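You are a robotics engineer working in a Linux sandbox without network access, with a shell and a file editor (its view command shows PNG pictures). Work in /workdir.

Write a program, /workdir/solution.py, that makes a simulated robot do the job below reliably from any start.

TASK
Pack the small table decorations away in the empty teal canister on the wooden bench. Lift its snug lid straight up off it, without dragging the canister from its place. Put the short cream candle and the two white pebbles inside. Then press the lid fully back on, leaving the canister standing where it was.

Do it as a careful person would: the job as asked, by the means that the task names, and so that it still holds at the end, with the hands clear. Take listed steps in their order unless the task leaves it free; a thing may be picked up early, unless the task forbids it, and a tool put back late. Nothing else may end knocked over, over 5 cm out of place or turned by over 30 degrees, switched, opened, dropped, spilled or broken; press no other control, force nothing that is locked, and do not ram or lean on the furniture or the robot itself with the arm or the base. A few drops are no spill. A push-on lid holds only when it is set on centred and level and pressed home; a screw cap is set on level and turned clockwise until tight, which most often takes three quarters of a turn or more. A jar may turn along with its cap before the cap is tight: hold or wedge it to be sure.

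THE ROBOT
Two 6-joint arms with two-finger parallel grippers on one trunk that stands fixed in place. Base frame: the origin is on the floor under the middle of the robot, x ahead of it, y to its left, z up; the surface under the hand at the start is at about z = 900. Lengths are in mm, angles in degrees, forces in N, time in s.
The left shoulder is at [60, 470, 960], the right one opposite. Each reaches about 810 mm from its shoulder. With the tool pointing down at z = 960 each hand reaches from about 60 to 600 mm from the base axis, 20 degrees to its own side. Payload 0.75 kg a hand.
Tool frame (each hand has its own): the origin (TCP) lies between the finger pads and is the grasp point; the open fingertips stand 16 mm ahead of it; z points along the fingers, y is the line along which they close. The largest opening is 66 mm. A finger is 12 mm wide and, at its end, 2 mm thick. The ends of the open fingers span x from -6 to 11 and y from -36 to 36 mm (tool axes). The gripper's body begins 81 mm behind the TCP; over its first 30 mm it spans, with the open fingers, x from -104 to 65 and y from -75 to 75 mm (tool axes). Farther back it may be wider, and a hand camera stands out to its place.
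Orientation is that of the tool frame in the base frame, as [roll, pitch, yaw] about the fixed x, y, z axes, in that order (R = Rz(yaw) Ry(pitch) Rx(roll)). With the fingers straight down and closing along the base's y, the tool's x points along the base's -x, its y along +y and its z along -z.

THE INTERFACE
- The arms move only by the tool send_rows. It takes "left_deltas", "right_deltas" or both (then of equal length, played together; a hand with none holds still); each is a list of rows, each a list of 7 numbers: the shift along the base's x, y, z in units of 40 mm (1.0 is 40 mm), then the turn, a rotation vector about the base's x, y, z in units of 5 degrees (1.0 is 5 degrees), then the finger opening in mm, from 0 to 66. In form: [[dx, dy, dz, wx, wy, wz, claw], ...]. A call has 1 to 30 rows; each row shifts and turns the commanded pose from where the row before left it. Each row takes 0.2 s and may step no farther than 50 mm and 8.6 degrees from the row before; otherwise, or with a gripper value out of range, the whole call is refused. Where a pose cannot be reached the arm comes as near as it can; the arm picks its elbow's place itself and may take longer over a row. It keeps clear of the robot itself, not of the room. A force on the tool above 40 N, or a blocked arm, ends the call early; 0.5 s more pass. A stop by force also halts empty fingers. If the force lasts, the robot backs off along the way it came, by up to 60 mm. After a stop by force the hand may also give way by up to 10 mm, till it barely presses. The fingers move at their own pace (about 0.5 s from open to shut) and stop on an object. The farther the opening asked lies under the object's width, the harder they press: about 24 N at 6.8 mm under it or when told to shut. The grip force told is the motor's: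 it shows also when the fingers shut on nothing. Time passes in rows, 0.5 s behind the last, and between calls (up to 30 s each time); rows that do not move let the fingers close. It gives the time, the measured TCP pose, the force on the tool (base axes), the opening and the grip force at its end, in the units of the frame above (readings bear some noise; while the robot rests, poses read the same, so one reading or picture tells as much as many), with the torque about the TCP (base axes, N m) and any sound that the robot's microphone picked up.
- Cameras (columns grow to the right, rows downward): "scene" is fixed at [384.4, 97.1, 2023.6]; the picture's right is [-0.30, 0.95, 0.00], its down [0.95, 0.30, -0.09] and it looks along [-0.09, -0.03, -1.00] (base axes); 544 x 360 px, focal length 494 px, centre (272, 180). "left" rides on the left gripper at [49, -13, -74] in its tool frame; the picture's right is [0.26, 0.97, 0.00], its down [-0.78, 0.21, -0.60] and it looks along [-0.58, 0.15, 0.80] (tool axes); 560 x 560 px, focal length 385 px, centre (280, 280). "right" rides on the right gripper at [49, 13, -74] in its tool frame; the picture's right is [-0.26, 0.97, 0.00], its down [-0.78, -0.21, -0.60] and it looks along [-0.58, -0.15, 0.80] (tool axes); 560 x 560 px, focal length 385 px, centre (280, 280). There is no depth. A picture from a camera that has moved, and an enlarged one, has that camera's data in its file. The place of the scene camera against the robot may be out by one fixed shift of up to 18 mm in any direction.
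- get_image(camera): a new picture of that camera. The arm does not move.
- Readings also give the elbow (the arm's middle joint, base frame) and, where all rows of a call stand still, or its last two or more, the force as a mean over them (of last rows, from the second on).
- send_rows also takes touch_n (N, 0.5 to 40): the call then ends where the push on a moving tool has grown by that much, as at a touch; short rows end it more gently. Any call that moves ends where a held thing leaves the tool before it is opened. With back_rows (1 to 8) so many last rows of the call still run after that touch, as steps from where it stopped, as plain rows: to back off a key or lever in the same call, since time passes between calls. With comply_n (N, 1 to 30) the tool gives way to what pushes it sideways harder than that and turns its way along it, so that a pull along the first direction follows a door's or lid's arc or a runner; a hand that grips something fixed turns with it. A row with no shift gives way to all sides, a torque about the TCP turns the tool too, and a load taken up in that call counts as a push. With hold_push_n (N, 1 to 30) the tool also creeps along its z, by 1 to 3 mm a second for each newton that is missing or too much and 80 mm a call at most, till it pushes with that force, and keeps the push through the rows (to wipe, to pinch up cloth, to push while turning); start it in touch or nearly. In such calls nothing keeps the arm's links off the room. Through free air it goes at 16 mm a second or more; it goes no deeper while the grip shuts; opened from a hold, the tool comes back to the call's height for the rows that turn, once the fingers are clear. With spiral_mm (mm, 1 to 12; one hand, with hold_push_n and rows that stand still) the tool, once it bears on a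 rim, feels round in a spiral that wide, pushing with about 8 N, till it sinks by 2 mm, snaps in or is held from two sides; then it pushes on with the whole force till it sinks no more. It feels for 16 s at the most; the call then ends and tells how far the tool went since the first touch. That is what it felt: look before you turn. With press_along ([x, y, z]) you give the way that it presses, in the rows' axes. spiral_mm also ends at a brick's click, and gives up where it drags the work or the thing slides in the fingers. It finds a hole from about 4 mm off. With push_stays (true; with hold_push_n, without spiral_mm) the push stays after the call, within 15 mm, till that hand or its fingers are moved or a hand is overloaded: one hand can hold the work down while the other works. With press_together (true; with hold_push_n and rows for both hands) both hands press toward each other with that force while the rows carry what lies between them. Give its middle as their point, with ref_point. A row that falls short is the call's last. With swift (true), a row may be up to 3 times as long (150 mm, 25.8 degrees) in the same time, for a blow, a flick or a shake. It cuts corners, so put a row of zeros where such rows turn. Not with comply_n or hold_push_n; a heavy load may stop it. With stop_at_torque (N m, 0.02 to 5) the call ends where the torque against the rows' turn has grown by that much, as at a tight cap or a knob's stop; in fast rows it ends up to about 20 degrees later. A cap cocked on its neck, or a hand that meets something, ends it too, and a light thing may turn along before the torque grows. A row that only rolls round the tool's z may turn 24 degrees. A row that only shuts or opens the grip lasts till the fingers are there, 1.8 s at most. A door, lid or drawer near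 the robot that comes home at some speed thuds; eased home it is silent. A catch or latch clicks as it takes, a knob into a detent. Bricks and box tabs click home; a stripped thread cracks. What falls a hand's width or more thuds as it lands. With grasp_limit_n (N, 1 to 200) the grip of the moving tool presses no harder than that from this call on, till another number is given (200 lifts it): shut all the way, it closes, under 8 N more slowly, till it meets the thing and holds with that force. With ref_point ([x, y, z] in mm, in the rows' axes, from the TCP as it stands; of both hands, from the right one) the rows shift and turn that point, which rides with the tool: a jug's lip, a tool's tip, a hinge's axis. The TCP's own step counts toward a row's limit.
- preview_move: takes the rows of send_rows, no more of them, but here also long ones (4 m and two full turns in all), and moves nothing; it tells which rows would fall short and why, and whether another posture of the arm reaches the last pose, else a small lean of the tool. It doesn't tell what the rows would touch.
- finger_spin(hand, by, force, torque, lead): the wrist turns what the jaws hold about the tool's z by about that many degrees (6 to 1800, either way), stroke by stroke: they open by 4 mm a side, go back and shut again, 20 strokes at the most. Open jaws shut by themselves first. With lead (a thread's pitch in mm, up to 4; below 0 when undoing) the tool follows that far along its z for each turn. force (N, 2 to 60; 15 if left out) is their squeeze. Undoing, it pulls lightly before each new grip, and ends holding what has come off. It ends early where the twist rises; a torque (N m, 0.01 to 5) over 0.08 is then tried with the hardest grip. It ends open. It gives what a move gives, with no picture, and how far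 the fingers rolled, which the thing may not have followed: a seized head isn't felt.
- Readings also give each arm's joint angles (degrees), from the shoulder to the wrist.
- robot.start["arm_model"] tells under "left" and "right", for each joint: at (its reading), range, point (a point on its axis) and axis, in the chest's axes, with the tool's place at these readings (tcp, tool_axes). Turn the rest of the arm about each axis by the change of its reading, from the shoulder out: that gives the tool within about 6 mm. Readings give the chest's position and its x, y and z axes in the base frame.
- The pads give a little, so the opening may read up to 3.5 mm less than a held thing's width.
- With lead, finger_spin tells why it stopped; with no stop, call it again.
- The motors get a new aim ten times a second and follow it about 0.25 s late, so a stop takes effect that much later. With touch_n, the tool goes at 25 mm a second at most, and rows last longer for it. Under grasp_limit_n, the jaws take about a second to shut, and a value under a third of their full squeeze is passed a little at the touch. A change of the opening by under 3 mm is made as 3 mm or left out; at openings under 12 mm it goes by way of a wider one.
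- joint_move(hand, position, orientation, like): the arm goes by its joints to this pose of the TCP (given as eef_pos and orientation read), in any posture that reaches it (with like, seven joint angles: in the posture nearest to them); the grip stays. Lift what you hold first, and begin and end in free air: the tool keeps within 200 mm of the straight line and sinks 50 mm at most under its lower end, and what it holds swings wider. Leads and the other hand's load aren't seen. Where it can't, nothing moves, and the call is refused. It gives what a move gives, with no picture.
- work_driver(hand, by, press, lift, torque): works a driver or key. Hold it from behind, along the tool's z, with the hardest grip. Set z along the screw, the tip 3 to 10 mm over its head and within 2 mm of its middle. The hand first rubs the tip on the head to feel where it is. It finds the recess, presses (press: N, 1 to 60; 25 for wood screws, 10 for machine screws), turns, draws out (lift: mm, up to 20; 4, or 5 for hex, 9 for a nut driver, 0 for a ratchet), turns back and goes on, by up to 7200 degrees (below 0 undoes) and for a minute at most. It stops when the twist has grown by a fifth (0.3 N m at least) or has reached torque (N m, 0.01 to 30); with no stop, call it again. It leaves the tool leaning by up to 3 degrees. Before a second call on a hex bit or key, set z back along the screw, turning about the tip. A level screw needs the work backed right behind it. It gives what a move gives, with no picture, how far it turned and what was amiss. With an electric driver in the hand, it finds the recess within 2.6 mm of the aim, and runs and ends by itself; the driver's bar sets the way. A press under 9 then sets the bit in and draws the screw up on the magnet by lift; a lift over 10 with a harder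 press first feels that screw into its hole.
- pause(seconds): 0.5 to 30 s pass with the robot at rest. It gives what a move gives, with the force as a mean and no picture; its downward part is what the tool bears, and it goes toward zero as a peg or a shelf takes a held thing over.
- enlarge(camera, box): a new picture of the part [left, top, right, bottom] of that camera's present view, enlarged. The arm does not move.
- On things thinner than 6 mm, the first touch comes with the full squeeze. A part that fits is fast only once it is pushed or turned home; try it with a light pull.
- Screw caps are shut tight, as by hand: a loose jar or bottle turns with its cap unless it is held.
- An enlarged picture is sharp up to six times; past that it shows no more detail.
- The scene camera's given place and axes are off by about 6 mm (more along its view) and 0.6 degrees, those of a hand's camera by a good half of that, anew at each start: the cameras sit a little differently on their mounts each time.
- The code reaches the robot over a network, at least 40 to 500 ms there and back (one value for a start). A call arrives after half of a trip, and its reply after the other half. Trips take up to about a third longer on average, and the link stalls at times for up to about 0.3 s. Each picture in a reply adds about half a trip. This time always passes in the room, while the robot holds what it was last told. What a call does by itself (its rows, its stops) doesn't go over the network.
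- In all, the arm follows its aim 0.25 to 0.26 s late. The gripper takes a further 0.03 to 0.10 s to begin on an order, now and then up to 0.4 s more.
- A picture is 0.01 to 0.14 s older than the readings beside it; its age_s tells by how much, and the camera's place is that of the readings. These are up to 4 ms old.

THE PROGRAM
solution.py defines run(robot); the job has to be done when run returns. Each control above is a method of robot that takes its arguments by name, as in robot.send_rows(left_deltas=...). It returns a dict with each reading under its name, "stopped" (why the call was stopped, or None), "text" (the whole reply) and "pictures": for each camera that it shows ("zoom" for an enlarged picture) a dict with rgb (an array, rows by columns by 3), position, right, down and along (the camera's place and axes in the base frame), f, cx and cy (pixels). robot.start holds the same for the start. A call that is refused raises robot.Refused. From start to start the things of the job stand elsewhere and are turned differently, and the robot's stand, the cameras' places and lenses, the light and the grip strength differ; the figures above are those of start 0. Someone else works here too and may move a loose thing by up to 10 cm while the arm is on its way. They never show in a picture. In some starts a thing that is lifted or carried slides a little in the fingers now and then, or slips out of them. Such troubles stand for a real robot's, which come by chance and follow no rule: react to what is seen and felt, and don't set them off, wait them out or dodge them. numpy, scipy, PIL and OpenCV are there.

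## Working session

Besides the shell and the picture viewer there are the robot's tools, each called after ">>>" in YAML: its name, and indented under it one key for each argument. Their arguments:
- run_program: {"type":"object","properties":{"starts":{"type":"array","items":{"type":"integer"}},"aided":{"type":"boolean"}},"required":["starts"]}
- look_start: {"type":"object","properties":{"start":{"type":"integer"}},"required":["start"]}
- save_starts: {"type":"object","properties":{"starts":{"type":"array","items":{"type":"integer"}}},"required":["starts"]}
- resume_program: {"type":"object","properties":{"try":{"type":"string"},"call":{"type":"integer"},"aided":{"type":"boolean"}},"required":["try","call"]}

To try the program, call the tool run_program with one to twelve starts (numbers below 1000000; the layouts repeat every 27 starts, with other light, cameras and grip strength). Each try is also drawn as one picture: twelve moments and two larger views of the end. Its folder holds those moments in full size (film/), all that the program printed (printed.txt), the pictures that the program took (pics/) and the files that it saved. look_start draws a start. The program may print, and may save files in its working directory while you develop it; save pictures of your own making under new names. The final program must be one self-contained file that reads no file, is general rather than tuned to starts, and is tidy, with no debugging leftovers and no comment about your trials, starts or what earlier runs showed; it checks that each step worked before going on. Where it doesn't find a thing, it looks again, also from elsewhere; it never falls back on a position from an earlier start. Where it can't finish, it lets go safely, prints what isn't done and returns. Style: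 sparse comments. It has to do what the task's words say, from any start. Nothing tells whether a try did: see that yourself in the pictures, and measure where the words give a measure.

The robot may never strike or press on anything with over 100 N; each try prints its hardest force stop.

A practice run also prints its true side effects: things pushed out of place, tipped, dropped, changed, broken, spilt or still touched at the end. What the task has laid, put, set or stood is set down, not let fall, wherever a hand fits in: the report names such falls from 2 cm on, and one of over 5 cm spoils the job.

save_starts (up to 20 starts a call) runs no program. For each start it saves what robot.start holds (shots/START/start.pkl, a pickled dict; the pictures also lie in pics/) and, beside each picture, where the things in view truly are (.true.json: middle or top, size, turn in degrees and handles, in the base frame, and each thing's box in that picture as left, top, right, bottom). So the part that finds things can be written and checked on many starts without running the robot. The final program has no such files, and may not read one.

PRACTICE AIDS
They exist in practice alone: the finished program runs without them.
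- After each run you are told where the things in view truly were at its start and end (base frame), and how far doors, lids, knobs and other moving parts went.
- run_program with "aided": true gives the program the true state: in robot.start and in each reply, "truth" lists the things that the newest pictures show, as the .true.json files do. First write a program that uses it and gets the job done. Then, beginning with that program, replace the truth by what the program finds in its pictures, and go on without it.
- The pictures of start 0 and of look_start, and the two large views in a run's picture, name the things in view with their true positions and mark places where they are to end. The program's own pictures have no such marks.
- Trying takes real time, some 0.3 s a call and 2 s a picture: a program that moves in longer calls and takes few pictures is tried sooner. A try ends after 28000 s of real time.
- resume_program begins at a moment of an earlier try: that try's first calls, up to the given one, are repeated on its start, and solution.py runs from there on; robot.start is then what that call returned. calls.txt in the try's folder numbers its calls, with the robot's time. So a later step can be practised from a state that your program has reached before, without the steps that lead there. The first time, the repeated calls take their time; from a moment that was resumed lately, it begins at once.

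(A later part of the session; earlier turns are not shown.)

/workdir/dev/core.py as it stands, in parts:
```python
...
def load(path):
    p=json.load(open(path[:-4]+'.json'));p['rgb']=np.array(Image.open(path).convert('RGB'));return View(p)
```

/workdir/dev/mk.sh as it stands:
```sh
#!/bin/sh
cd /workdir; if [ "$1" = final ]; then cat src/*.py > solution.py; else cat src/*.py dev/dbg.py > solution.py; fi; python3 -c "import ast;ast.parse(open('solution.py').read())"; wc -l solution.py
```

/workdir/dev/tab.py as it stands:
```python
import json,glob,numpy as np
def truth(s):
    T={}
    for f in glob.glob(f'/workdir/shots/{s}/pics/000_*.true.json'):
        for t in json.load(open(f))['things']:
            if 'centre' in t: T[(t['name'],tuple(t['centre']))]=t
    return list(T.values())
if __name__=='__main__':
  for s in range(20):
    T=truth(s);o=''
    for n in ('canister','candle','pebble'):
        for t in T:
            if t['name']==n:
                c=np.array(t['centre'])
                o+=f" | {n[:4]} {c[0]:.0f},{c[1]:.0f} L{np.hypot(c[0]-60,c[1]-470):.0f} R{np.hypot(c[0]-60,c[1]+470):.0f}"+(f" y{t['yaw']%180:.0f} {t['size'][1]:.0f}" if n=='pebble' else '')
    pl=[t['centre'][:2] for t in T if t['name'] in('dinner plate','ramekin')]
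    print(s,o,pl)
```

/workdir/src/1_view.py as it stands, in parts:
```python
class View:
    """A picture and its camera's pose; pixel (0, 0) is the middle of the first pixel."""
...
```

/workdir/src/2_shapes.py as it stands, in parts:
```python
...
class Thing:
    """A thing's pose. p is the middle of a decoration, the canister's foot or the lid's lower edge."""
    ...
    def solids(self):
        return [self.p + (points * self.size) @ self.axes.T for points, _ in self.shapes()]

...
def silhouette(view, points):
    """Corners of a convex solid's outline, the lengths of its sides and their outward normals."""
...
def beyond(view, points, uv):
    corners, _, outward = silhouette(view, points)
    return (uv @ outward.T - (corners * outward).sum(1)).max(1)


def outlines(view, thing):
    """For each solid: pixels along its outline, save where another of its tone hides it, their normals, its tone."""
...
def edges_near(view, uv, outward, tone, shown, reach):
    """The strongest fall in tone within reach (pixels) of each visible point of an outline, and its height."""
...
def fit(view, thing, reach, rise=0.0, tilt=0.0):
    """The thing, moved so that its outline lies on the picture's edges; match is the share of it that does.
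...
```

```bash
cd /workdir; cat src/6_job.py; cat dev/dbg.py
```

```text
SURE = {"canister": 0.5, "lid": 0.55, "candle": 0.7, "pebble": 0.75}
# How far a hand should lean to take each kind: for the canister, and for handing it on by way of the bench.
PACKING_LEAN, RELAY_LEAN = {"candle": 27.0, "pebble": 10.0}, 25.0
AWKWARD = 6.0
SETBACKS = 10


class Job:
    def __init__(self, robot):
        self.scene = Overhead(robot)
        self.left, self.right = self.arms = Arm(robot, "left"), Arm(robot, "right")
        self.plan = self.canister = self.lid = self.candle_inside = None
        self.items, self.wanted = [], ["candle", "pebble", "pebble"]
        self.lid_fast, self.sealed = True, False

    def do(self):
        for arm in self.arms:
            self.park(arm)
        self.scene.set_height()
        bench = Bench(self.scene.tiles())
        for arm in self.arms:
            arm.bench = bench
            arm.look()
        setbacks = 0
        while not self.sealed:
            try:
                self.survey()
                if self.lid.on_canister:
                    self.uncover()
                elif self.wanted:
                    self.pack()
                else:
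                    self.cover()
            except Setback as setback:
                setbacks += 1
                if setbacks > SETBACKS:
                    raise
                print(f"Trying again: {setback}.")
            self.let_go()

    def undone(self):
        return [f"a {kind} is not in the canister" for kind in self.wanted] + [
            "the lid is not pressed back on"] * (not self.sealed)

    # Finding things

    def views(self):
        """Pictures of the bench: from above first, then from the hands."""
        yield self.scene.whole
        yield self.scene.look()
        for arm in self.arms:
            for toward, distance in ((60, 430), (30, 330), (-10, 260)):
                p = at_height(SHOULDER[arm.side] + distance * heading(arm.inward * toward), 1140)
                arm.move(*arm.backed(p, tool_axes(arm.inward * toward)))
                yield arm.look()
            self.park(arm)

    def find(self, kind, count=1, others=()):
        """Up to count things of a kind, away from the others."""
        found = []
        for view in self.views() if count else ():
            for thing in spot(view, kind):
                if len(found) == count or any(gap_to(at_height(thing.p, BENCH_Z)[None], o) < 0 for o in [*others, *found]):
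                    continue
                if view is self.scene.whole and thing.match < 0.9:
                    thing = fit(self.scene.close_up(thing), thing, 8, rise=5 * (kind == "lid"))
                if thing.match > SURE[kind]:
                    found.append(thing)
            if len(found) == count:
                break
        for arm in self.arms:
            self.park(arm)
        return found

    def survey(self):
        self.scene.look()
        self.lid = next(iter(self.find("lid")), None)
        if not self.lid:
            raise Setback("the lid is not to be seen")
        if self.lid.on_canister:
            self.canister = Thing("canister", at_height(self.lid.p, BENCH_Z))
        else:
            self.canister = next(iter(self.find("canister", others=[self.lid])), None)
        if not self.canister:
            raise Setback("the canister is not to be seen")
        things = [self.canister, self.lid]
        for kind in ("candle", "pebble"):
            things += self.find(kind, self.wanted.count(kind), things)
        self.items = things[2:]
        self.plan = self.plan or Planner(self.scene.whole, things)
        self.plan.things = things

    def sight(self, arm, thing):
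        """Measures a thing anew with the hand's camera; gives how far it was from where it was thought to be."""
        view = arm.look()
        if arm.load:
            view.hide(arm.load.points())
        give = 3.0 * (thing.kind in ("lid", "canister"))
        seen = fit(view, thing, 12, rise=give)
        if seen.match < SURE[thing.kind]:
            known = [other for other in self.plan.things if other is not thing and other.kind == thing.kind]
            seen = next((other for other in spot(view, thing.kind) if apart(other.p, thing.p) < 130
                         and all(apart(other.p, k.p) > 20 for k in known)), seen)
        if seen.match < SURE[thing.kind]:
            raise Setback(f"the {thing.kind} is not where it was")
        shift = apart(seen.p, thing.p)
        thing.become(seen)
        return shift

    def sight_load(self, arm):
        """Measures how the load sits in the fingers."""
        if arm.load.kind != "pebble":
            seen = fit(arm.look(), arm.load, 8, rise=4, tilt=6)
            if seen.match > 0.6:
                arm.note_hold(seen)

    # Moving things

    def travel(self, arm, p, axes):
        arm.follow(self.plan.route(arm, p, axes))

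    def park(self, arm):
        p = arm.calibration.shoulder + PARKED
        if norm(arm.p - p) > 60:
            arm.grip = OPEN
            arm.follow(self.plan.route(arm, p, tool_axes(0)) if self.plan else arm.line((arm.p, arm.axes), (p, tool_axes(0))))

    def let_go(self):
        """Sets down what is still held and takes both hands away."""
        for arm in self.arms:
            if arm.load:
                self.put_down(arm, self.plan.place(arm, arm.load.p, lambda thing: apart(thing.p, arm.load.p) / 50))
            self.park(arm)

    def pick(self, arm, thing, lean, least=-15.0):
        arm.grip, axes, shift = OPEN, None, np.inf
        for distance in (120, 55, 55, 55, 55):
            grasp = self.plan.grasp(arm, thing, lean, least, axes)
            if grasp.cost == np.inf:
                raise Setback(f"the {arm.side} hand cannot get at the {thing.kind}")
            if shift < 5:
                break
            axes = grasp.axes
            self.travel(arm, *arm.backed(grasp.p, axes, distance))
            shift = max(self.sight(arm, thing), distance - 55)
        else:
            raise Setback(f"the {thing.kind} does not stay in place")
        p, axes = grasp.p, grasp.axes
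        span = np.ptp(thing.solids()[-1] @ axes[:, 1])
        arm.grip = min(span + 22, OPEN)
        arm.move(p - 28 * axes[:, 2], axes, step=10, within=1.5)
        arrived = arm.lower(p, axes)
        if arrived or arm.p[2] < p[2] + 4:
            arm.set_grip(0)
        if not 0.6 * span < arm.width < span + 8:
            arm.set_grip(span + 22)
            arm.move(arm.p - 45 * axes[:, 2], axes)
            raise Setback(f"the fingers missed the {thing.kind}")
        off = (thing.p - arm.p) @ arm.axes[:, 1]
        arm.load, arm.plumb = thing, thing.axes.T @ UP
        arm.note_hold(replace(thing, p=thing.p - off * arm.axes[:, 1], on_canister=False))
        arm.move(*arm.backed(arm.p + UP * 28, axes), step=4)

    def put_down(self, arm, place):
        if place.cost == np.inf:
            raise Setback(f"there is no room for the {arm.load.kind}")
        self.travel(arm, place.p + UP * 24, place.axes)
        site = place.p + place.axes @ arm.hold.p
        self.sight_load(arm)
        axes = arm.levelled(tool_bearing(place.axes))
        arm.lower(arm.standing(site, axes) - UP * 1.5, axes, step=4, firmness=7)
        arm.relax()
        arm.release(arm.width + 18)
        arm.move(*arm.backed(arm.p - 45 * axes[:, 2], axes), step=10)

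    # The steps of the job

    def uncover(self):
        arm = self.right
        arm.heard = ""
        self.pick(arm, self.lid, 0.0, 0.0)
        self.lid_fast = False
        aside = self.canister.p + [0, -190, 0]
        self.put_down(arm, self.plan.place(arm, aside, lambda lid: apart(lid.p, aside) / 40))

    def pack(self):
        if not self.items:
            raise Setback(f"a {self.wanted[0]} is not to be seen")

        def packing_cost(thing):
            return self.plan.grasp(self.right, thing, PACKING_LEAN[thing.kind]).cost

        def relay_cost(thing):
            return self.plan.grasp(self.left, thing, RELAY_LEAN, 10.0).cost

        item = min(self.items, key=lambda thing: (self.wanted.index(thing.kind), min(packing_cost(thing), relay_cost(thing))))
        if packing_cost(item) > AWKWARD and relay_cost(item) < np.inf:
            self.pick(self.left, item, RELAY_LEAN, 10.0)
            self.plan.things.remove(item)
            self.put_down(self.left, self.plan.place(self.left, self.canister.p * [1, 0, 1], packing_cost))
            self.plan.things.append(item)
            self.park(self.left)
        self.pick(self.right, item, PACKING_LEAN[item.kind])
        self.put_in(self.right)

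    def put_in(self, arm):
        item, canister = arm.load, self.canister
        self.sight_load(arm)
        for _ in range(4):
            way = self.plan.way_in(arm, canister, self.candle_inside)
            if way.cost == np.inf:
                raise Setback("the hand cannot get into the canister")
            under = (arm.hold.points() @ way.axes[2]).min()
            entry = at_height(canister.p - way.axes @ arm.hold.p, BENCH_Z + CAN_HEIGHT + 14 - min(under, -20))
            self.travel(arm, *arm.backed(entry, way.axes, 30))
            if self.sight(arm, canister) < 6:
                break
        way = self.plan.way_in(arm, canister, self.candle_inside)
        entry = arm.backed(at_height(canister.p - way.axes @ arm.hold.p, entry[2]), way.axes)
        arm.move(*entry, step=10)
        halfway = arm.backed(way.p + UP * 25, way.axes)
        arm.move(*halfway, step=6, within=1.5)
        arm.lower(way.p, way.axes, step=5)
        held = arm.width
        arm.release(held + 7)
        arm.set_grip(held - 12)
        if item.kind == "candle":
            self.candle_inside = item
        self.wanted.remove(item.kind)
        self.plan.things.remove(item)
        arm.move(*halfway, step=8)
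        arm.move(*entry, step=10)

    def cover(self):
        arm, canister = self.right, self.canister
        press = self.plan.grasp(arm, Thing("lid", canister.p + UP * (LID_SEAT + 5)), 0.0, 0.0)
        if press.cost == np.inf:
            raise Setback("the canister is out of reach")
        lean = float(slant(press.axes[:, 2]))
        for distance in (60, 30):
            self.travel(arm, *arm.backed(press.p, press.axes, distance))
            self.sight(arm, canister)
        self.pick(arm, self.lid, lean, lean)
        seat = canister.p + UP * LID_SEAT
        toward = tool_bearing(press.axes)
        self.travel(arm, seat + UP * 36 - arm.levelled(toward) @ arm.hold.p, arm.levelled(toward))
        for nudge in ((0, 0), (0, 0), (3, 0), (-3, 0), (0, 3), (0, -3)):
            self.sight_load(arm)
            axes = arm.levelled(toward)
            p = seat + axes @ ([*nudge, 0] - arm.hold.p)
            arm.move(p + UP * 21, axes, step=5, within=0.8)
            arm.heard = ""
            if arm.lower(p + UP * 5, axes, step=3):
                break
            arm.move(p + UP * 30, axes, step=5)
        else:
            raise Setback("the lid does not go over the rim")
        free = arm.push
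        for _ in range(10):
            if "snap" in arm.heard or arm.push > free + 22:
                break
            arm.follow([(arm.p - UP * 2.5, arm.axes)])
        arm.relax()
        arm.release(OPEN)
        arm.move(*arm.backed(arm.p, axes, 45), step=8)
        if "snap" not in arm.heard or "pop" in arm.heard.split("snap")[-1]:
            raise Setback("the lid did not snap on")
        self.lid.on_canister = True
        self.sight(arm, self.lid)
        self.sealed = True


def run(robot):
    job = Job(robot)
    try:
        job.do()
    except (Setback, robot.Refused) as trouble:
        print(f"Stopped: {trouble}. Not done: {'; '.join(job.undone())}.")
        job.let_go()


# ---------------- development tracing (not in the final program)
import time as _t, os as _os
np.set_printoptions(precision=1, suppress=True, linewidth=200)
_T = {'t': 0, 'n': 0}
def _wrap(cls, name, show):
    f = getattr(cls, name)
    def g(self, *a, **k):
        try:
            r = f(self, *a, **k)
        except Setback as e:
            print('   !!', name, e); raise
        s = show(self, r, *a, **k)
        if s: print('%6.1f' % _T['t'], name, s)
        return r
    setattr(cls, name, g)
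def _th(t): return '%s%s %s m%.2f' % (t.kind, '~' if t.lying() else '', t.p, t.match) + (' yaw%.0f sz%s' % (bearing(t.axes[:, 0]) % 180, (t.size * [38, 27, 21])[:2]) if t.kind == 'pebble' else '')
def _ch(arm, c): return 'c%.1f p%s swing%.0f lean%.0f' % (c.cost, c.p, tool_bearing(c.axes) - arm.facing(c.p), slant(c.axes[:, 2]) * np.sign(c.axes[2, 0] * -1 + 1e-9))
_rd = Arm.read
def _read(self, reply):
    _T['t'] = reply['time']; _T['reply'] = reply
    _rd(self, reply)
    h = [l for l in reply['text'].splitlines() if l.startswith('heard')]
    if h or reply['stopped']: print('%6.1f' % _T['t'], '   >>', h, reply['stopped'] or '', 'p', self.p, 'w', self.width)
    if 'pushes' in _T: _T['pushes'].append('%.1f/%.0f' % (self.p[2], self.push))
Arm.read = _read
_lw = Arm.lower
def _lower(self, p, axes, **k):
    _T['pushes'] = []
    try: r = _lw(self, p, axes, **k)
    finally: print('%6.1f' % _T['t'], '   lower to', p, 'off', self.p - p, ' '.join(_T.pop('pushes')))
    return r
Arm.lower = _lower
def _draw(view, t, name):
    im = view.rgb.copy(); im[view.clear == 0] = im[view.clear == 0] // 2 + np.array([0, 0, 70], np.uint8)
    for s in t.solids():
        cv2.polylines(im, [np.round(np.clip(silhouette(view, s)[0], -3000, 3000) * 16).astype(np.int32)], True, (255, 0, 255), 1, cv2.LINE_AA, 4)
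    _T['n'] += 1
    cv2.putText(im, '%s %.2f t%.0f' % (t.kind, t.match, _T['t']), (5, 30), 0, 0.6, (255, 0, 0), 2)
    cv2.imwrite('fit%03d_%s.jpg' % (_T['n'], name), im[..., ::-1])
    import pickle
    pickle.dump((view.picture['f'], view.picture['cx'], view.picture['cy'], cv2.imencode('.png', view.rgb)[1], view.position, view.axes, np.packbits(view.clear), t.kind, t.p, t.axes, t.size), open('fit%03d.pkl' % _T['n'], 'wb'))
_lk = Arm.look
def _look(self):
    p, n = self.p.copy(), self.calibration.sightings
    v = _lk(self); _T['view'] = v
    _T['look'] = 'reg%s' % (self.p - p) if self.calibration.sightings > n else 'NOREG'
    return v
Arm.look = _look
_sg = Job.sight
def _sight(self, arm, thing):
    p = thing.p.copy()
    try: return _sg(self, arm, thing)
    finally:
        _draw(_T['view'], thing, thing.kind); print('%6.1f' % _T['t'], '  sight#%d' % _T['n'], arm.side, _th(thing), 'd', thing.p - p, _T['look'])
Job.sight = _sight
_sl = Job.sight_load
def _sight_load(self, arm):
    t = arm.load; p, a = t.p.copy(), t.axes.copy(); h = arm.hold
    _sl(self, arm)
    if t.kind != 'pebble':
        _draw(_T['view'], t, 'held'); print('%6.1f' % _T['t'], '  held#%d' % _T['n'], _th(t), 'dhold', arm.hold.p - h.p, 'tilt', rotvec(arm.hold.axes @ h.axes.T), 'SAME' if arm.hold is h else '', _T['look'])
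Job.sight_load = _sight_load
_wrap(Job, 'survey', lambda s, r: ' | '.join(_th(t) for t in s.plan.things))
_wrap(Job, 'pick', lambda s, r, arm, thing, *a: '%s %s w%.1f %s' % (arm.side, thing.kind, arm.width, _ch(arm, Choice(0, arm.p, arm.axes))))
_wrap(Planner, 'place', lambda s, r, arm, *a: _ch(arm, r))
_wrap(Planner, 'way_in', lambda s, r, arm, can, c: _ch(arm, r) + ' item%s' % (arm.carried(r.p, r.axes).p - can.p))
_wrap(Overhead, 'set_height', lambda s, r: str(s.shift))
_wrap(Arm, 'set_grip', lambda s, r, w: '%.0f -> %.1f z%.1f' % (w, s.width, s.p[2]))
_run = run
def run(robot):
    t0 = _t.process_time()
    _run(robot)
    print('END t', _T['t'], 'cpu %.0f' % (_t.process_time() - t0))
```

```bash
cd /workdir; dev/mk.sh; python3 dev/tab.py 2>&1 | head -30
```

```text
1199 solution.py
0  | cani 418,-47 L629 R554 | cand 466,338 L427 R904 | pebb 391,198 L428 R746 y38 25 | pebb 310,74 L468 R599 y123 30 [[590.0, -500.0], [650.0, 420.0]]
1  | cani 460,-49 L655 R581 | cand 567,165 L592 R813 | pebb 546,86 L619 R738 y38 25 | pebb 488,114 L557 R724 y6 30 []
2  | cani 402,-160 L717 R462 | cand 450,230 L458 R801 | pebb 492,68 L590 R690 y159 25 | pebb 282,169 L374 R676 y126 30 [[590.0, -550.0], [650.0, 370.0]]
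3  | cani 415,-9 L596 R582 | cand 388,309 L365 R845 | pebb 411,238 L421 R790 y141 25 | pebb 420,115 L506 R687 y140 30 [[590.0, -450.0], [650.0, 470.0]]
4  | cani 359,-47 L597 R518 | cand 494,245 L489 R836 | pebb 498,129 L555 R742 y119 25 | pebb 419,267 L412 R820 y6 30 [[640.0, -500.0]]
5  | cani 422,-128 L699 R498 | cand 416,28 L568 R612 | pebb 487,71 L584 R689 y103 25 | pebb 322,98 L455 R626 y160 30 [[590.0, -550.0], [650.0, 370.0]]
6  | cani 362,-14 L570 R547 | cand 433,89 L533 R672 | pebb 350,101 L469 R640 y51 25 | pebb 271,121 L408 R628 y65 30 [[590.0, -500.0], [650.0, 420.0]]
7  | cani 396,-60 L628 R530 | cand 473,378 L423 R943 | pebb 512,313 L478 R904 y47 25 | pebb 453,155 L504 R738 y66 30 [[640.0, -450.0]]
8  | cani 399,-59 L628 R533 | cand 435,152 L492 R726 | pebb 501,88 L583 R711 y25 25 | pebb 420,301 L398 R851 y109 30 []
9  | cand 586,216 L584 R864 | pebb 457,81 L556 R679 y156 25 | pebb 538,61 L629 R714 y98 30 []
10  | cani 338,-68 L606 R489 | cand 479,272 L463 R852 | pebb 411,244 L417 R796 y20 25 | pebb 385,332 L353 R865 y72 30 [[590.0, -450.0]]
11  | cani 417,-125 L694 R496 | cand 413,311 L387 R857 | pebb 403,44 L547 R618 y20 25 | pebb 320,53 L491 R584 y146 30 [[640.0, -500.0]]
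12  | cani 299,-142 L657 R406 | cand 378,123 L471 R673 | pebb 470,69 L573 R677 y61 25 | pebb 356,192 L406 R725 y4 30 [[590.0, -600.0]]
13  | cani 430,-81 L664 R537 | cand 499,173 L530 R779 | pebb 534,88 L609 R732 y18 25 | pebb 430,122 L508 R698 y146 30 [[640.0, -500.0]]
14  | cani 325,-114 L641 R444 | cand 450,152 L503 R734 | pebb 381,108 L484 R661 y63 25 | pebb 318,94 L456 R620 y179 30 [[590.0, -600.0]]
15  | cani 338,-116 L649 R450 | cand 417,99 L515 R672 | pebb 351,71 L494 R614 y40 25 | pebb 435,214 L454 R780 y13 30 [[590.0, -550.0], [650.0, 370.0]]
16  | cani 335,-55 L593 R498 | cand 432,146 L493 R720 | pebb 488,20 L621 R651 y53 25 | pebb 358,83 L488 R628 y179 30 [[590.0, -600.0]]
17  | cani 320,-31 L564 R510 | cand 362,286 L354 R814 | pebb 492,-22 L655 R622 y63 25 | pebb 327,215 L369 R735 y109 30 [[590.0, -500.0], [650.0, 420.0]]
18  | cani 394,-168 L720 R450 | cand 465,250 L461 R826 | pebb 392,12 L566 R585 y151 25 | pebb 404,143 L475 R703 y74 30 [[640.0, -550.0]]
19  | cani 391,-173 L723 R445 | cand 419,-8 L598 R585 | pebb 403,57 L537 R629 y6 25 | pebb 342,-53 L594 R503 y37 30 []
```

>>> run_program:
  starts: [15]
  aided: true

```text
start 15: the program ran to its end; ended at 705 s after 263 calls; force stops 0; side effects: none; picture: runs/014_start15/film.png
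truly, at the start (base frame, mm): canister middle [338.0, -116.0, 967.0], turned -165.0 degrees; candle middle [417.0, 99.0, 934.0], turned -123.0 degrees; pebble middle [351.0, 71.0, 910.0], turned 40.0 degrees; pebble middle [435.0, 214.0, 911.0], turned -167.0 degrees; lid middle [338.0, -116.0, 1043.0], turned -165.0 degrees; ramekin middle [590.0, -550.0, 923.0], turned -90.0 degrees; dip dish middle [580.0, 570.0, 915.0], turned -90.0 degrees; fifth drink can ring pull middle [595.0, 702.0, 1014.0], turned to -0.0 degrees (shut 0.0, open 100.0); drink can middle [590.0, 700.0, 958.0], turned -70.0 degrees; sponge middle [590.0, -680.0, 916.0]; dinner plate middle [650.0, 370.0, 912.0], turned -90.0 degrees
truly, at the end (base frame, mm): canister middle [338.0, -116.0, 967.0], turned -165.0 degrees; candle middle [395.0, -198.0, 934.0], turned -103.0 degrees; pebble middle [351.0, 71.0, 910.0], turned 40.0 degrees; pebble middle [435.0, 214.0, 911.0], turned -167.0 degrees; lid middle [341.0, -302.0, 922.0], turned 173.0 degrees; dip dish middle [580.0, 570.0, 915.0], turned -90.0 degrees; fifth drink can ring pull middle [595.0, 702.0, 1014.0], turned to -0.0 degrees (shut 0.0, open 100.0); drink can middle [590.0, 700.0, 958.0], turned -70.0 degrees; ramekin middle [590.0, -550.0, 923.0], turned -90.0 degrees; dinner plate middle [650.0, 370.0, 912.0], turned -90.0 degrees; sponge middle [590.0, -680.0, 916.0]; sixth drink can ring pull middle [695.0, 707.0, 1014.0], turned to -0.0 degrees (shut 0.0, open 100.0)
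truly, parts that move: fifth drink can ring pull turns from 0 (shut) to 100 (open) degrees: -0 at the start, -0 to -0 on the way, -0 at the end; sixth drink can ring pull turns from 0 (shut) to 100 (open) degrees: -0 at the start, -0 to -0 on the way, -0 at the end
8.5 207.4 910.5] m1.00 yaw16 sz[35.3 29.4] | pebble [354.4  62.3 910.5] m1.00 yaw38 sz[36.7 25. ]
 423.6   sight#13 right candle [ 401.7 -209.7  930. ] m0.94 d [0. 0. 0.] reg[ 0.   0.1 -0. ]
   !! pick the candle is not where it was
Trying again: the candle is not where it was.
 477.6 survey canister [ 340.8 -125.4  910.5] m0.93 | lid [ 350.7 -321.   887.6] m1.00 | candle [ 401.5 -209.5  930. ] m0.92 | pebble [354.4  62.2 910.5] m1.00 yaw38 sz[36.8 25. ] | pebble [438.5 207.4 910.5] m1.00 yaw16 sz[35.2 29.4]
 482.4   sight#14 right candle [ 401.5 -209.5  930. ] m0.92 d [0. 0. 0.] reg[-0.  0. -0.]
   !! pick the candle is not where it was
Trying again: the candle is not where it was.
 537.9 survey canister [ 340.7 -125.3  910.8] m0.92 | lid [ 350.7 -321.   887.5] m1.00 | candle [ 401.7 -209.6  930. ] m0.92 | pebble [354.4  62.2 910.5] m1.00 yaw38 sz[36.8 25.2] | pebble [438.5 207.4 910.5] m1.00 yaw16 sz[35.2 29.4]
 542.6   sight#15 right candle [ 401.7 -209.6  930. ] m0.92 d [0. 0. 0.] reg[-0.  0. -0.]
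   !! pick the candle is not where it was
Trying again: the candle is not where it was.
 594.7 survey canister [ 340.8 -125.3  910.6] m0.93 | lid [ 350.7 -321.   887.6] m1.00 | candle [ 401.9 -209.8  930. ] m0.96 | pebble [354.5  62.2 910.5] m1.00 yaw38 sz[36.6 25.1] | pebble [438.4 207.4 910.5] m1.00 yaw14 sz[35.3 29.3]
 599.6   sight#16 right candle [ 401.9 -209.8  930. ] m0.96 d [0. 0. 0.] reg[ 0. -0. -0.]
   !! pick the candle is not where it was
Trying again: the candle is not where it was.
 645.2 survey canister [ 340.8 -125.4  910.5] m0.93 | lid [ 350.7 -321.   887.6] m1.00 | candle [ 401.9 -209.   930. ] m0.91 | pebble [354.5  62.2 910.5] m1.00 yaw38 sz[36.9 25.1] | pebble [438.5 207.4 910.5] m1.00 yaw15 sz[35.3 29.4]
 649.8   sight#17 right candle [ 401.9 -209.   930. ] m0.91 d [0. 0. 0.] reg[ 0.  0. -0.]
   !! pick the candle is not where it was
Trying again: the candle is not where it was.
 694.5 survey canister [ 340.8 -125.3  910.7] m0.92 | lid [ 350.7 -321.   887.6] m1.00 | candle [ 402.1 -209.6  930. ] m0.92 | pebble [354.4  62.3 910.5] m1.00 yaw38 sz[37.  25.1] | pebble [438.4 207.3 910.5] m1.00 yaw15 sz[35.1 29.5]
 699.1   sight#18 right candle [ 402.1 -209.6  930. ] m0.92 d [0. 0. 0.] reg[ 0.  0. -0.]
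   !! pick the candle is not where it was
Stopped: the candle is not where it was. Not done: a candle is not in the canister; a pebble is not in the canister; a pebble is not in the canister; the lid is not pressed back on.
END t 705.2 cpu 234
```

```bash
cd /workdir; head -60 runs/014_start15/printed.txt | cut -c1-330; ls runs/014_start15
```

```text
   0.0 set_height [ 0.   0.  -0.2]
   0.0 survey canister [ 345.5 -127.   900. ] m0.00 | lid [ 345.5 -127.  1016.6] m0.99 | candle [422.2  91.6 930. ] m1.00 | pebble [354.5  62.3 910.5] m1.00 yaw38 sz[37.1 25.2] | pebble [438.5 207.4 910.5] m1.00 yaw15 sz[35.5 29.3]
  17.4   sight#1 right lid [ 343.5 -126.7 1022.5] m0.89 d [-2.   0.3  5.8] reg[-10.5   6.   -2.5]
  21.1   sight#2 right lid [ 343.2 -126.7 1022.7] m1.00 d [-0.3  0.1  0.3] reg[-0.3 -1.1 -0.4]
  32.1    lower to [ 344.8 -124.6 1072.3] off [-0.3  0.2 -0.1] 1094.9/11 1089.6/8 1083.6/11 1077.9/10 1072.2/9
  33.7    >> ['heard: pop']  p [ 344.3 -124.6 1073.1] w 19.6
  33.7 set_grip 0 -> 19.6 z1073.1
  36.0 pick right lid w19.6 c0.0 p[ 343.1 -125.5 1103.4] swing0 lean0
  36.0 place c0.5 p[ 347.5 -316.   950.3] swing0 lean0
  40.9   held#3 lid [ 346.1 -317.3  926.4] m1.00 dhold [ 1.3 -0.5 -1.6] tilt [ 0.2  0.2 -0. ]  reg[ 2.2  0.7 -2.2]
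  50.7    lower to [ 348.3 -315.1  947.3] off [0.4 0.1 2.3] 970.6/6 966.3/6 962.0/6 958.1/7 954.0/7 949.9/9 949.5/19 949.6/4
  53.4 set_grip 38 -> 37.5 z949.6
  58.7 survey canister [ 340.8 -125.3  910.3] m1.00 | lid [ 350.7 -321.   887.5] m1.00 | candle [422.2  91.6 930. ] m1.00 | pebble [354.5  62.3 910.5] m1.00 yaw38 sz[37.  25.1] | pebble [438.5 207.4 910.5] m1.00 yaw15 sz[35.4 29.1]
  74.0   sight#4 right candle [422.1  92.8 930. ] m0.95 d [-0.1  1.2  0. ] reg[-1.2  1.  -0.2]
  77.1   sight#5 right candle [421.7  92.2 930. ] m0.91 d [-0.4 -0.6  0. ] reg[0.1 0.1 1. ]
  86.2    lower to [419.6  88.9 962.2] off [ 0.8  0.8 -0.4] 979.8/-6 973.7/-5 969.3/-6 965.5/-4 961.8/-3
  87.8 set_grip 0 -> 42.6 z962.3
  90.0 pick right candle w42.6 c0.0 p[424.1  90.8 989.6] swing0 lean36
  90.0   held#6 candle [424.9  91.9 958.3] m0.85 dhold [-0.8 -0.2 -0.8] tilt [ 0.1 -1.4 -0. ]  reg[-0.4 -0.5 -0.3]
  90.0 way_in c9.7 p[ 360.7 -134.1 1034.5] swing-72 lean32 item[19.4 -8.8 93.1]
  98.0   sight#7 right canister [ 340.8 -125.3  910.3] m1.00 d [0. 0. 0.] reg[-0.1  0.5 -0.1]
Trying again: the canister is not where it was.
  98.0 place c3.5 p[ 400.3 -212.3  961.2] swing40 lean34
 107.9   held#8 candle [ 395.3 -216.5  957. ] m0.68 dhold [0.1 0.1 0.2] tilt [0.  0.4 0. ]  reg[-0.8 -1.3 -0.2]
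 120.9    lower to [ 400.3 -212.5  959.8] off [0.8 0.9 2.5] 985.1/6 980.6/6 976.8/7 973.4/6 969.5/6 966.8/7 962.9/6 962.3/11 962.4/0 962.3/14 962.4/-3
 123.6 set_grip 61 -> 60.5 z962.7
 178.9 survey canister [ 340.8 -125.4  910.5] m0.92 | lid [ 350.7 -321.   887.6] m1.00 | candle [ 401.5 -209.6  930. ] m0.90 | pebble [354.4  62.3 910.5] m1.00 yaw38 sz[36.9 25. ] | pebble [438.5 207.4 910.5] m1.00 yaw17 sz[35.3 29.3]
 184.0   sight#9 right candle [ 401.5 -209.6  930. ] m0.90 d [0. 0. 0.] reg[-0.1 -0.2 -0.1]
   !! pick the candle is not where it was
Trying again: the candle is not where it was.
 238.8 survey canister [ 340.9 -125.4  910.3] m0.93 | lid [ 350.7 -321.1  887.5] m1.00 | candle [ 401.8 -210.   930. ] m0.93 | pebble [354.4  62.2 910.5] m1.00 yaw38 sz[36.7 25.1] | pebble [438.5 207.4 910.5] m1.00 yaw16 sz[35.2 29.3]
 243.7   sight#10 right candle [ 401.8 -210.   930. ] m0.93 d [0. 0. 0.] reg[-0.1 -0.  -0.1]
   !! pick the candle is not where it was
Trying again: the candle is not where it was.
 297.9 survey canister [ 340.9 -125.4  910.4] m0.92 | lid [ 350.8 -321.   887.5] m1.00 | candle [ 401.7 -209.6  930. ] m0.94 | pebble [354.4  62.2 910.5] m1.00 yaw37 sz[36.7 25. ] | pebble [438.5 207.4 910.5] m1.00 yaw16 sz[35.2 29.4]
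 303.0   sight#11 right candle [ 401.7 -209.6  930. ] m0.94 d [0. 0. 0.] reg[ 0.  -0.  -0.1]
   !! pick the candle is not where it was
Trying again: the candle is not where it was.
 358.7 survey canister [ 340.8 -125.3  910.5] m0.93 | lid [ 350.7 -321.   887.6] m1.00 | candle [ 401.8 -209.   930. ] m0.93 | pebble [354.4  62.2 910.5] m1.00 yaw38 sz[36.9 25.1] | pebble [438.5 207.4 910.5] m1.00 yaw16 sz[35.2 29.5]
 363.9   sight#12 right candle [ 401.8 -209.   930. ] m0.93 d [0. 0. 0.] reg[ 0.1  0.  -0.1]
   !! pick the candle is not where it was
Trying again: the candle is not where it was.
 418.8 survey canister [ 340.8 -125.4  910.6] m0.92 | lid [ 350.7 -321.1  887.5] m1.00 | candle [ 401.7 -209.7  930. ] m0.94 | pebble [438.5 207.4 910.5] m1.00 yaw16 sz[35.3 29.4] | pebble [354.4  62.3 910.5] m1.00 yaw38 sz[36.7 25. ]
 423.6   sight#13 right candle [ 401.7 -209.7  930. ] m0.94 d [0. 0. 0.] reg[ 0.   0.1 -0. ]
   !! pick the candle is not where it was
Trying again: the candle is not where it was.
 477.6 survey canister [ 340.8 -125.4  910.5] m0.93 | lid [ 350.7 -321.   887.6] m1.00 | candle [ 401.5 -209.5  930. ] m0.92 | pebble [354.4  62.2 910.5] m1.00 yaw38 sz[36.8 25. ] | pebble [438.5 207.4 910.5] m1.00 yaw16 sz[35.2 29.4]
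 482.4   sight#14 right candle [ 401.5 -209.5  930. ] m0.92 d [0. 0. 0.] reg[-0.  0. -0.]
   !! pick the candle is not where it was
Trying again: the candle is not where it was.
 537.9 survey canister [ 340.7 -125.3  910.8] m0.92 | lid [ 350.7 -321.   887.5] m1.00 | candle [ 401.7 -209.6  930. ] m0.92 | pebble [354.4  62.2 910.5] m1.00 yaw38 sz[36.8 25.2] | pebble [438.5 207.4 910.5] m1.00 yaw16 sz[35.2 29.4]
 542.6   sight#15 right candle [ 401.7 -209.6  930. ] m0.92 d [0. 0. 0.] reg[-0.  0. -0.]
   !! pick the candle is not where it was
Trying again: the candle is not where it was.
 594.7 survey canister [ 340.8 -125.3  910.6] m0.93 | lid [ 350.7 -321.   887.6] m1.00 | candle [ 401.9 -209.8  930. ] m0.96 | pebble [354.5  62.2 910.5] m1.00 yaw38 sz[36.6 25.1] | pebble [438.4 207.4 910.5] m1.00 yaw14 sz[35.3 29.3]
 599.6   sight#16 right candle [ 401.9 -209.8  930. ] m0.96 d [0. 0. 0.] reg[ 0. -0. -0.]
   !! pick the candle is not where it was
Trying again: the candle is not where it was.
 645.2 survey canister [ 340.8 -125.4  910.5] m0.93 | lid [ 350.7 -321.   887.6] m1.00 | candle [ 401.9 -209.   930. ] m0.91 | pebble [354.5  62.2 910.5] m1.00 yaw38 sz[36.9 25.1] | pebble [438.5 207.4 910.5] m1.00 yaw15 sz[35.3 29.4]
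 649.8   sight#17 right candle [ 401.9 -209.   930. ] m0.91 d [0. 0. 0.] reg[ 0.  0. -0.]
calls.txt
film
film.png
fit001.pkl
fit001_lid.jpg
fit002.pkl
fit002_lid.jpg
fit003.pkl
fit003_held.jpg
fit004.pkl
fit004_candle.jpg
fit005.pkl
fit005_candle.jpg
fit006.pkl
fit006_held.jpg
fit007.pkl
fit007_canister.jpg
fit008.pkl
fit008_held.jpg
fit009.pkl
fit009_candle.jpg
fit010.pkl
fit010_candle.jpg
fit011.pkl
fit011_candle.jpg
fit012.pkl
fit012_candle.jpg
fit013.pkl
fit013_candle.jpg
fit014.pkl
fit014_candle.jpg
fit015.pkl
fit015_candle.jpg
fit016.pkl
fit016_candle.jpg
fit017.pkl
fit017_candle.jpg
fit018.pkl
fit018_candle.jpg
pics
printed.txt
solution.py
```

View /workdir/runs/014_start15/film.png

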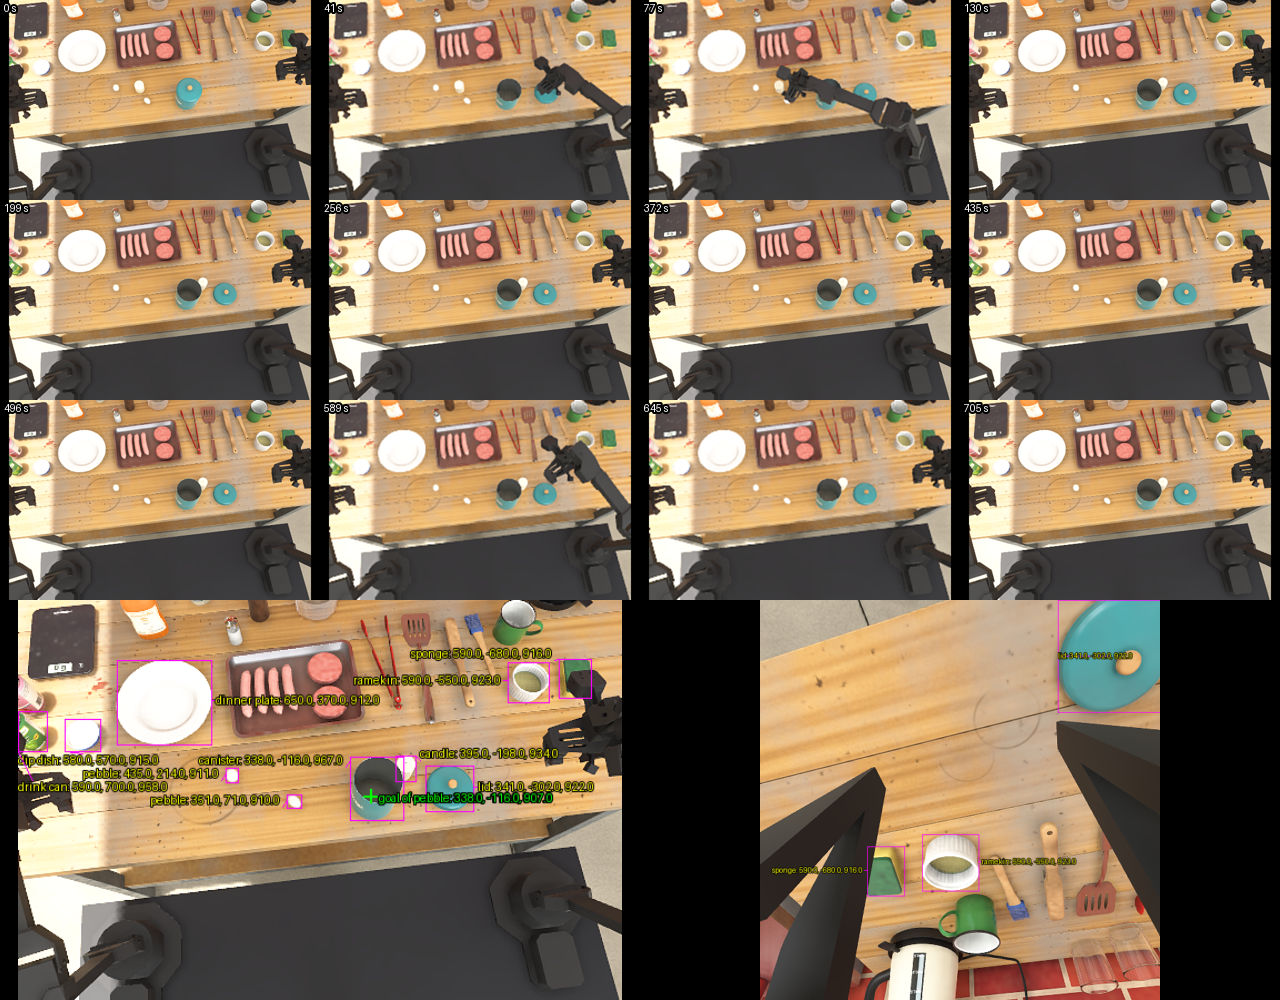

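```bash
cd /workdir; cat dev/cat.py; python3 dev/cat.py dev/v.png 3 runs/014_start15/fit00[4-9]_*.jpg
```

```text
import sys
from PIL import Image,ImageDraw
out=sys.argv[1];n=int(sys.argv[2]);fs=sys.argv[3:]
ims=[Image.open(f).convert('RGB') for f in fs]
w=max(i.width for i in ims);h=max(i.height for i in ims)
W=Image.new('RGB',(w*min(n,len(ims)),h*((len(ims)+n-1)//n)))
for k,i in enumerate(ims):
    ImageDraw.Draw(i).text((4,4),fs[k].split('/')[-1],fill='red');W.paste(i,(w*(k%n),h*(k//n)))
if W.width>1700: W=W.resize((1700,W.height*1700//W.width),Image.LANCZOS)
W.save(out)
```

View /workdir/dev/v.png

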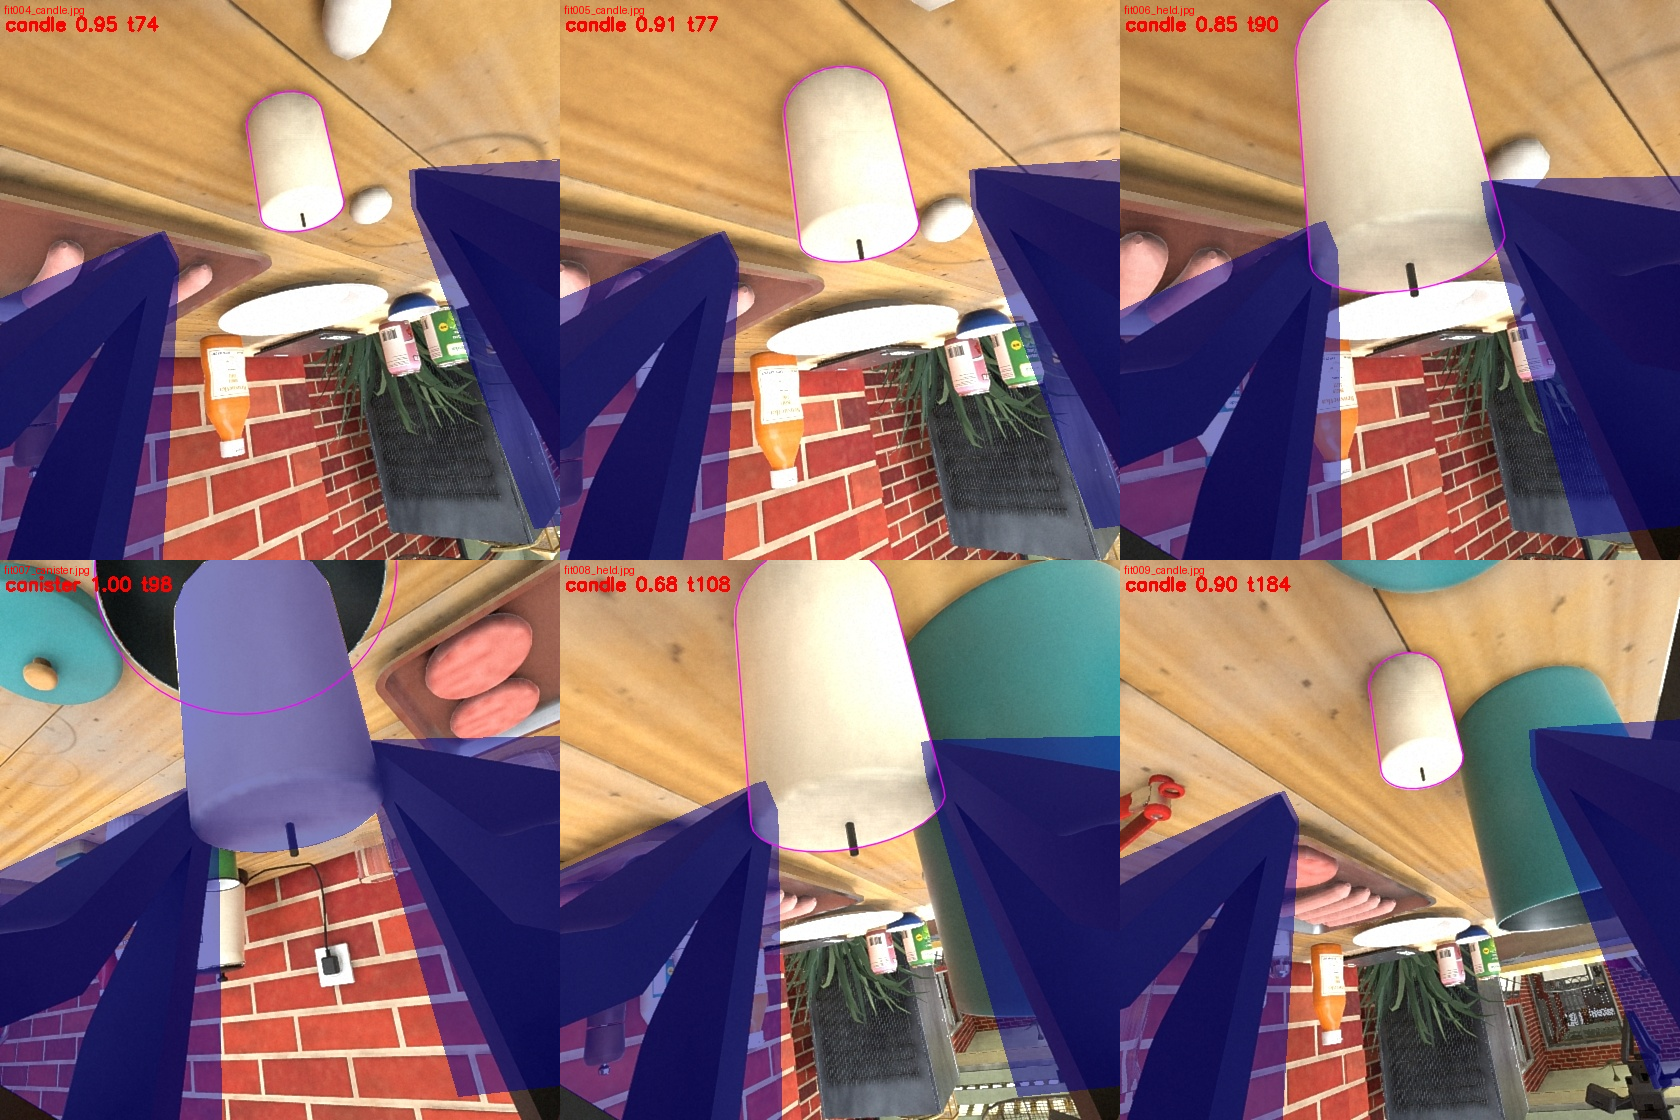

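```bash
cd /workdir; cat dev/core.py; cat > dev/pk.py <<'E'
import pickle,sys,glob
from core import *
np.set_printoptions(precision=1,suppress=True,linewidth=200)
def pk(f):
    f_,cx,cy,png,pos,axes,clear,kind,p,ax,size=pickle.load(open(f,'rb'))
    rgb=cv2.imdecode(png,1)
    v=View(dict(rgb=rgb,f=f_,cx=cx,cy=cy),pos,axes)
    v.clear=np.unpackbits(clear)[:rgb.shape[0]*rgb.shape[1]].reshape(rgb.shape[:2]).copy()
    return v,Thing(kind,p,ax,size)
def draw(view,t,reach=6,k=2):
    im=view.rgb.copy(); im[view.clear==0]=im[view.clear==0]//2
    im=cv2.resize(im,None,fx=k,fy=k,interpolation=cv2.INTER_CUBIC)
    for s in t.solids():
        cv2.polylines(im,[np.round((np.clip(silhouette(view,s)[0],-3000,3000)*k+(k-1)/2)*16).astype(np.int32)],True,(255,0,255),1,cv2.LINE_AA,4)
    for o in outlines(view,t):
        uv,h=edges_near(view,*o,reach)
        for q,hh in zip(uv,h): cv2.circle(im,tuple(np.round((q*k+(k-1)/2)*16).astype(int).tolist()),32,(0,200,0) if hh>15 else (255,0,0),-1,cv2.LINE_AA,4)
    return im
E
cd dev; python3 - <<'E'
from pk import *
v,t=pk('../runs/014_start15/fit009.pkl')
s=fit(v,t,12); print(s.p,s.match)
for o in outlines(v,s):
    uv,h=edges_near(v,*o,6); print(h); print(beyond(v,s.solids()[0],uv))
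a=draw(v,s)[100:700,600:1120]
v,t=pk('../runs/014_start15/fit007.pkl')
t.p=np.array([343.2,-126.7,900]); s=fit(v,t,12); print(s.p,s.match)
b=draw(v,s)[:600]
cv2.imwrite('v.png',np.hstack([a,b])[...,::-1])
E
```

```text
import glob,pickle,json,sys
for _f in sorted(glob.glob('/workdir/src/*.py')): exec(compile(open(_f).read(),_f,'exec'))
from PIL import Image
np.set_printoptions(precision=1,suppress=True,linewidth=160)
def load(path):
    p=json.load(open(path[:-4]+'.json'));p['rgb']=np.array(Image.open(path).convert('RGB'));return View(p)
[ 401.7 -208.8  930. ] 0.65
[124.  113.5 121.6 116.7 123.3 131.9 139.1 135.8 126.3 130.2 142.  142.9 135.5 141.1 137.6 142.5 138.5 134.5 138.3 150.4 158.1 152.1 153.4 148.7 152.  143.8 134.3 126.1 103.9  89.8  61.3  49.7  14.9
  19.2  21.3  14.6  14.8  18.8  14.3  10.9  11.3  13.    9.3  10.9  10.7  11.7  15.1  10.1  10.1  10.4  10.9   7.4   7.6   9.6   9.4   8.2   9.1  13.7  11.   10.3  12.8   6.9  15.4  24.5  23.6  68.5
  68.1  68.8  82.6  69.2  75.4  68.   73.4  77.2  74.4  71.9  89.  100.1 112.  115.5  99.  107.5 114.3 119.  137.  133.8 141.2 143.3 149.1 148.6 146.8 117.5 112.7 107.4 108.9 109.  118.9 124.  127.2
 119.4]
[-1.  -0.6 -0.7 -0.8 -0.5 -0.3 -0.1  0.  -0.1  0.2  0.2  0.1  0.1  0.2  0.2  0.4  0.6  0.4  0.4  0.7  0.5  0.7  0.8  0.8  1.1  1.   1.5  1.   0.8 -1.  -3.  -5.8  2.2  2.5  1.6  1.3  1.3  1.4  0.3
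  1.8 -2.9 -4.3  1.8 -3.4 -2.5  1.5  1.5  2.   1.6  1.6 -4.  -3.3 -2.1 -4.3 -0.8  0.5  1.2  0.8  1.3  0.1 -3.9 -0.3  0.7  1.   0.6  1.7  1.1  0.8  1.   0.7  0.5  0.5  0.3  0.1  0.3 -0.1  0.2  0.3
  0.3  0.2  0.2  0.3  0.2  0.2  0.1  0.3  0.2  0.2  0.2  0.2  0.2  0.2  0.2  0.3  0.3  0.3  0.3  0.2  0.1 -0.5]
[ 345.4 -128.6  900. ] 0.22
```

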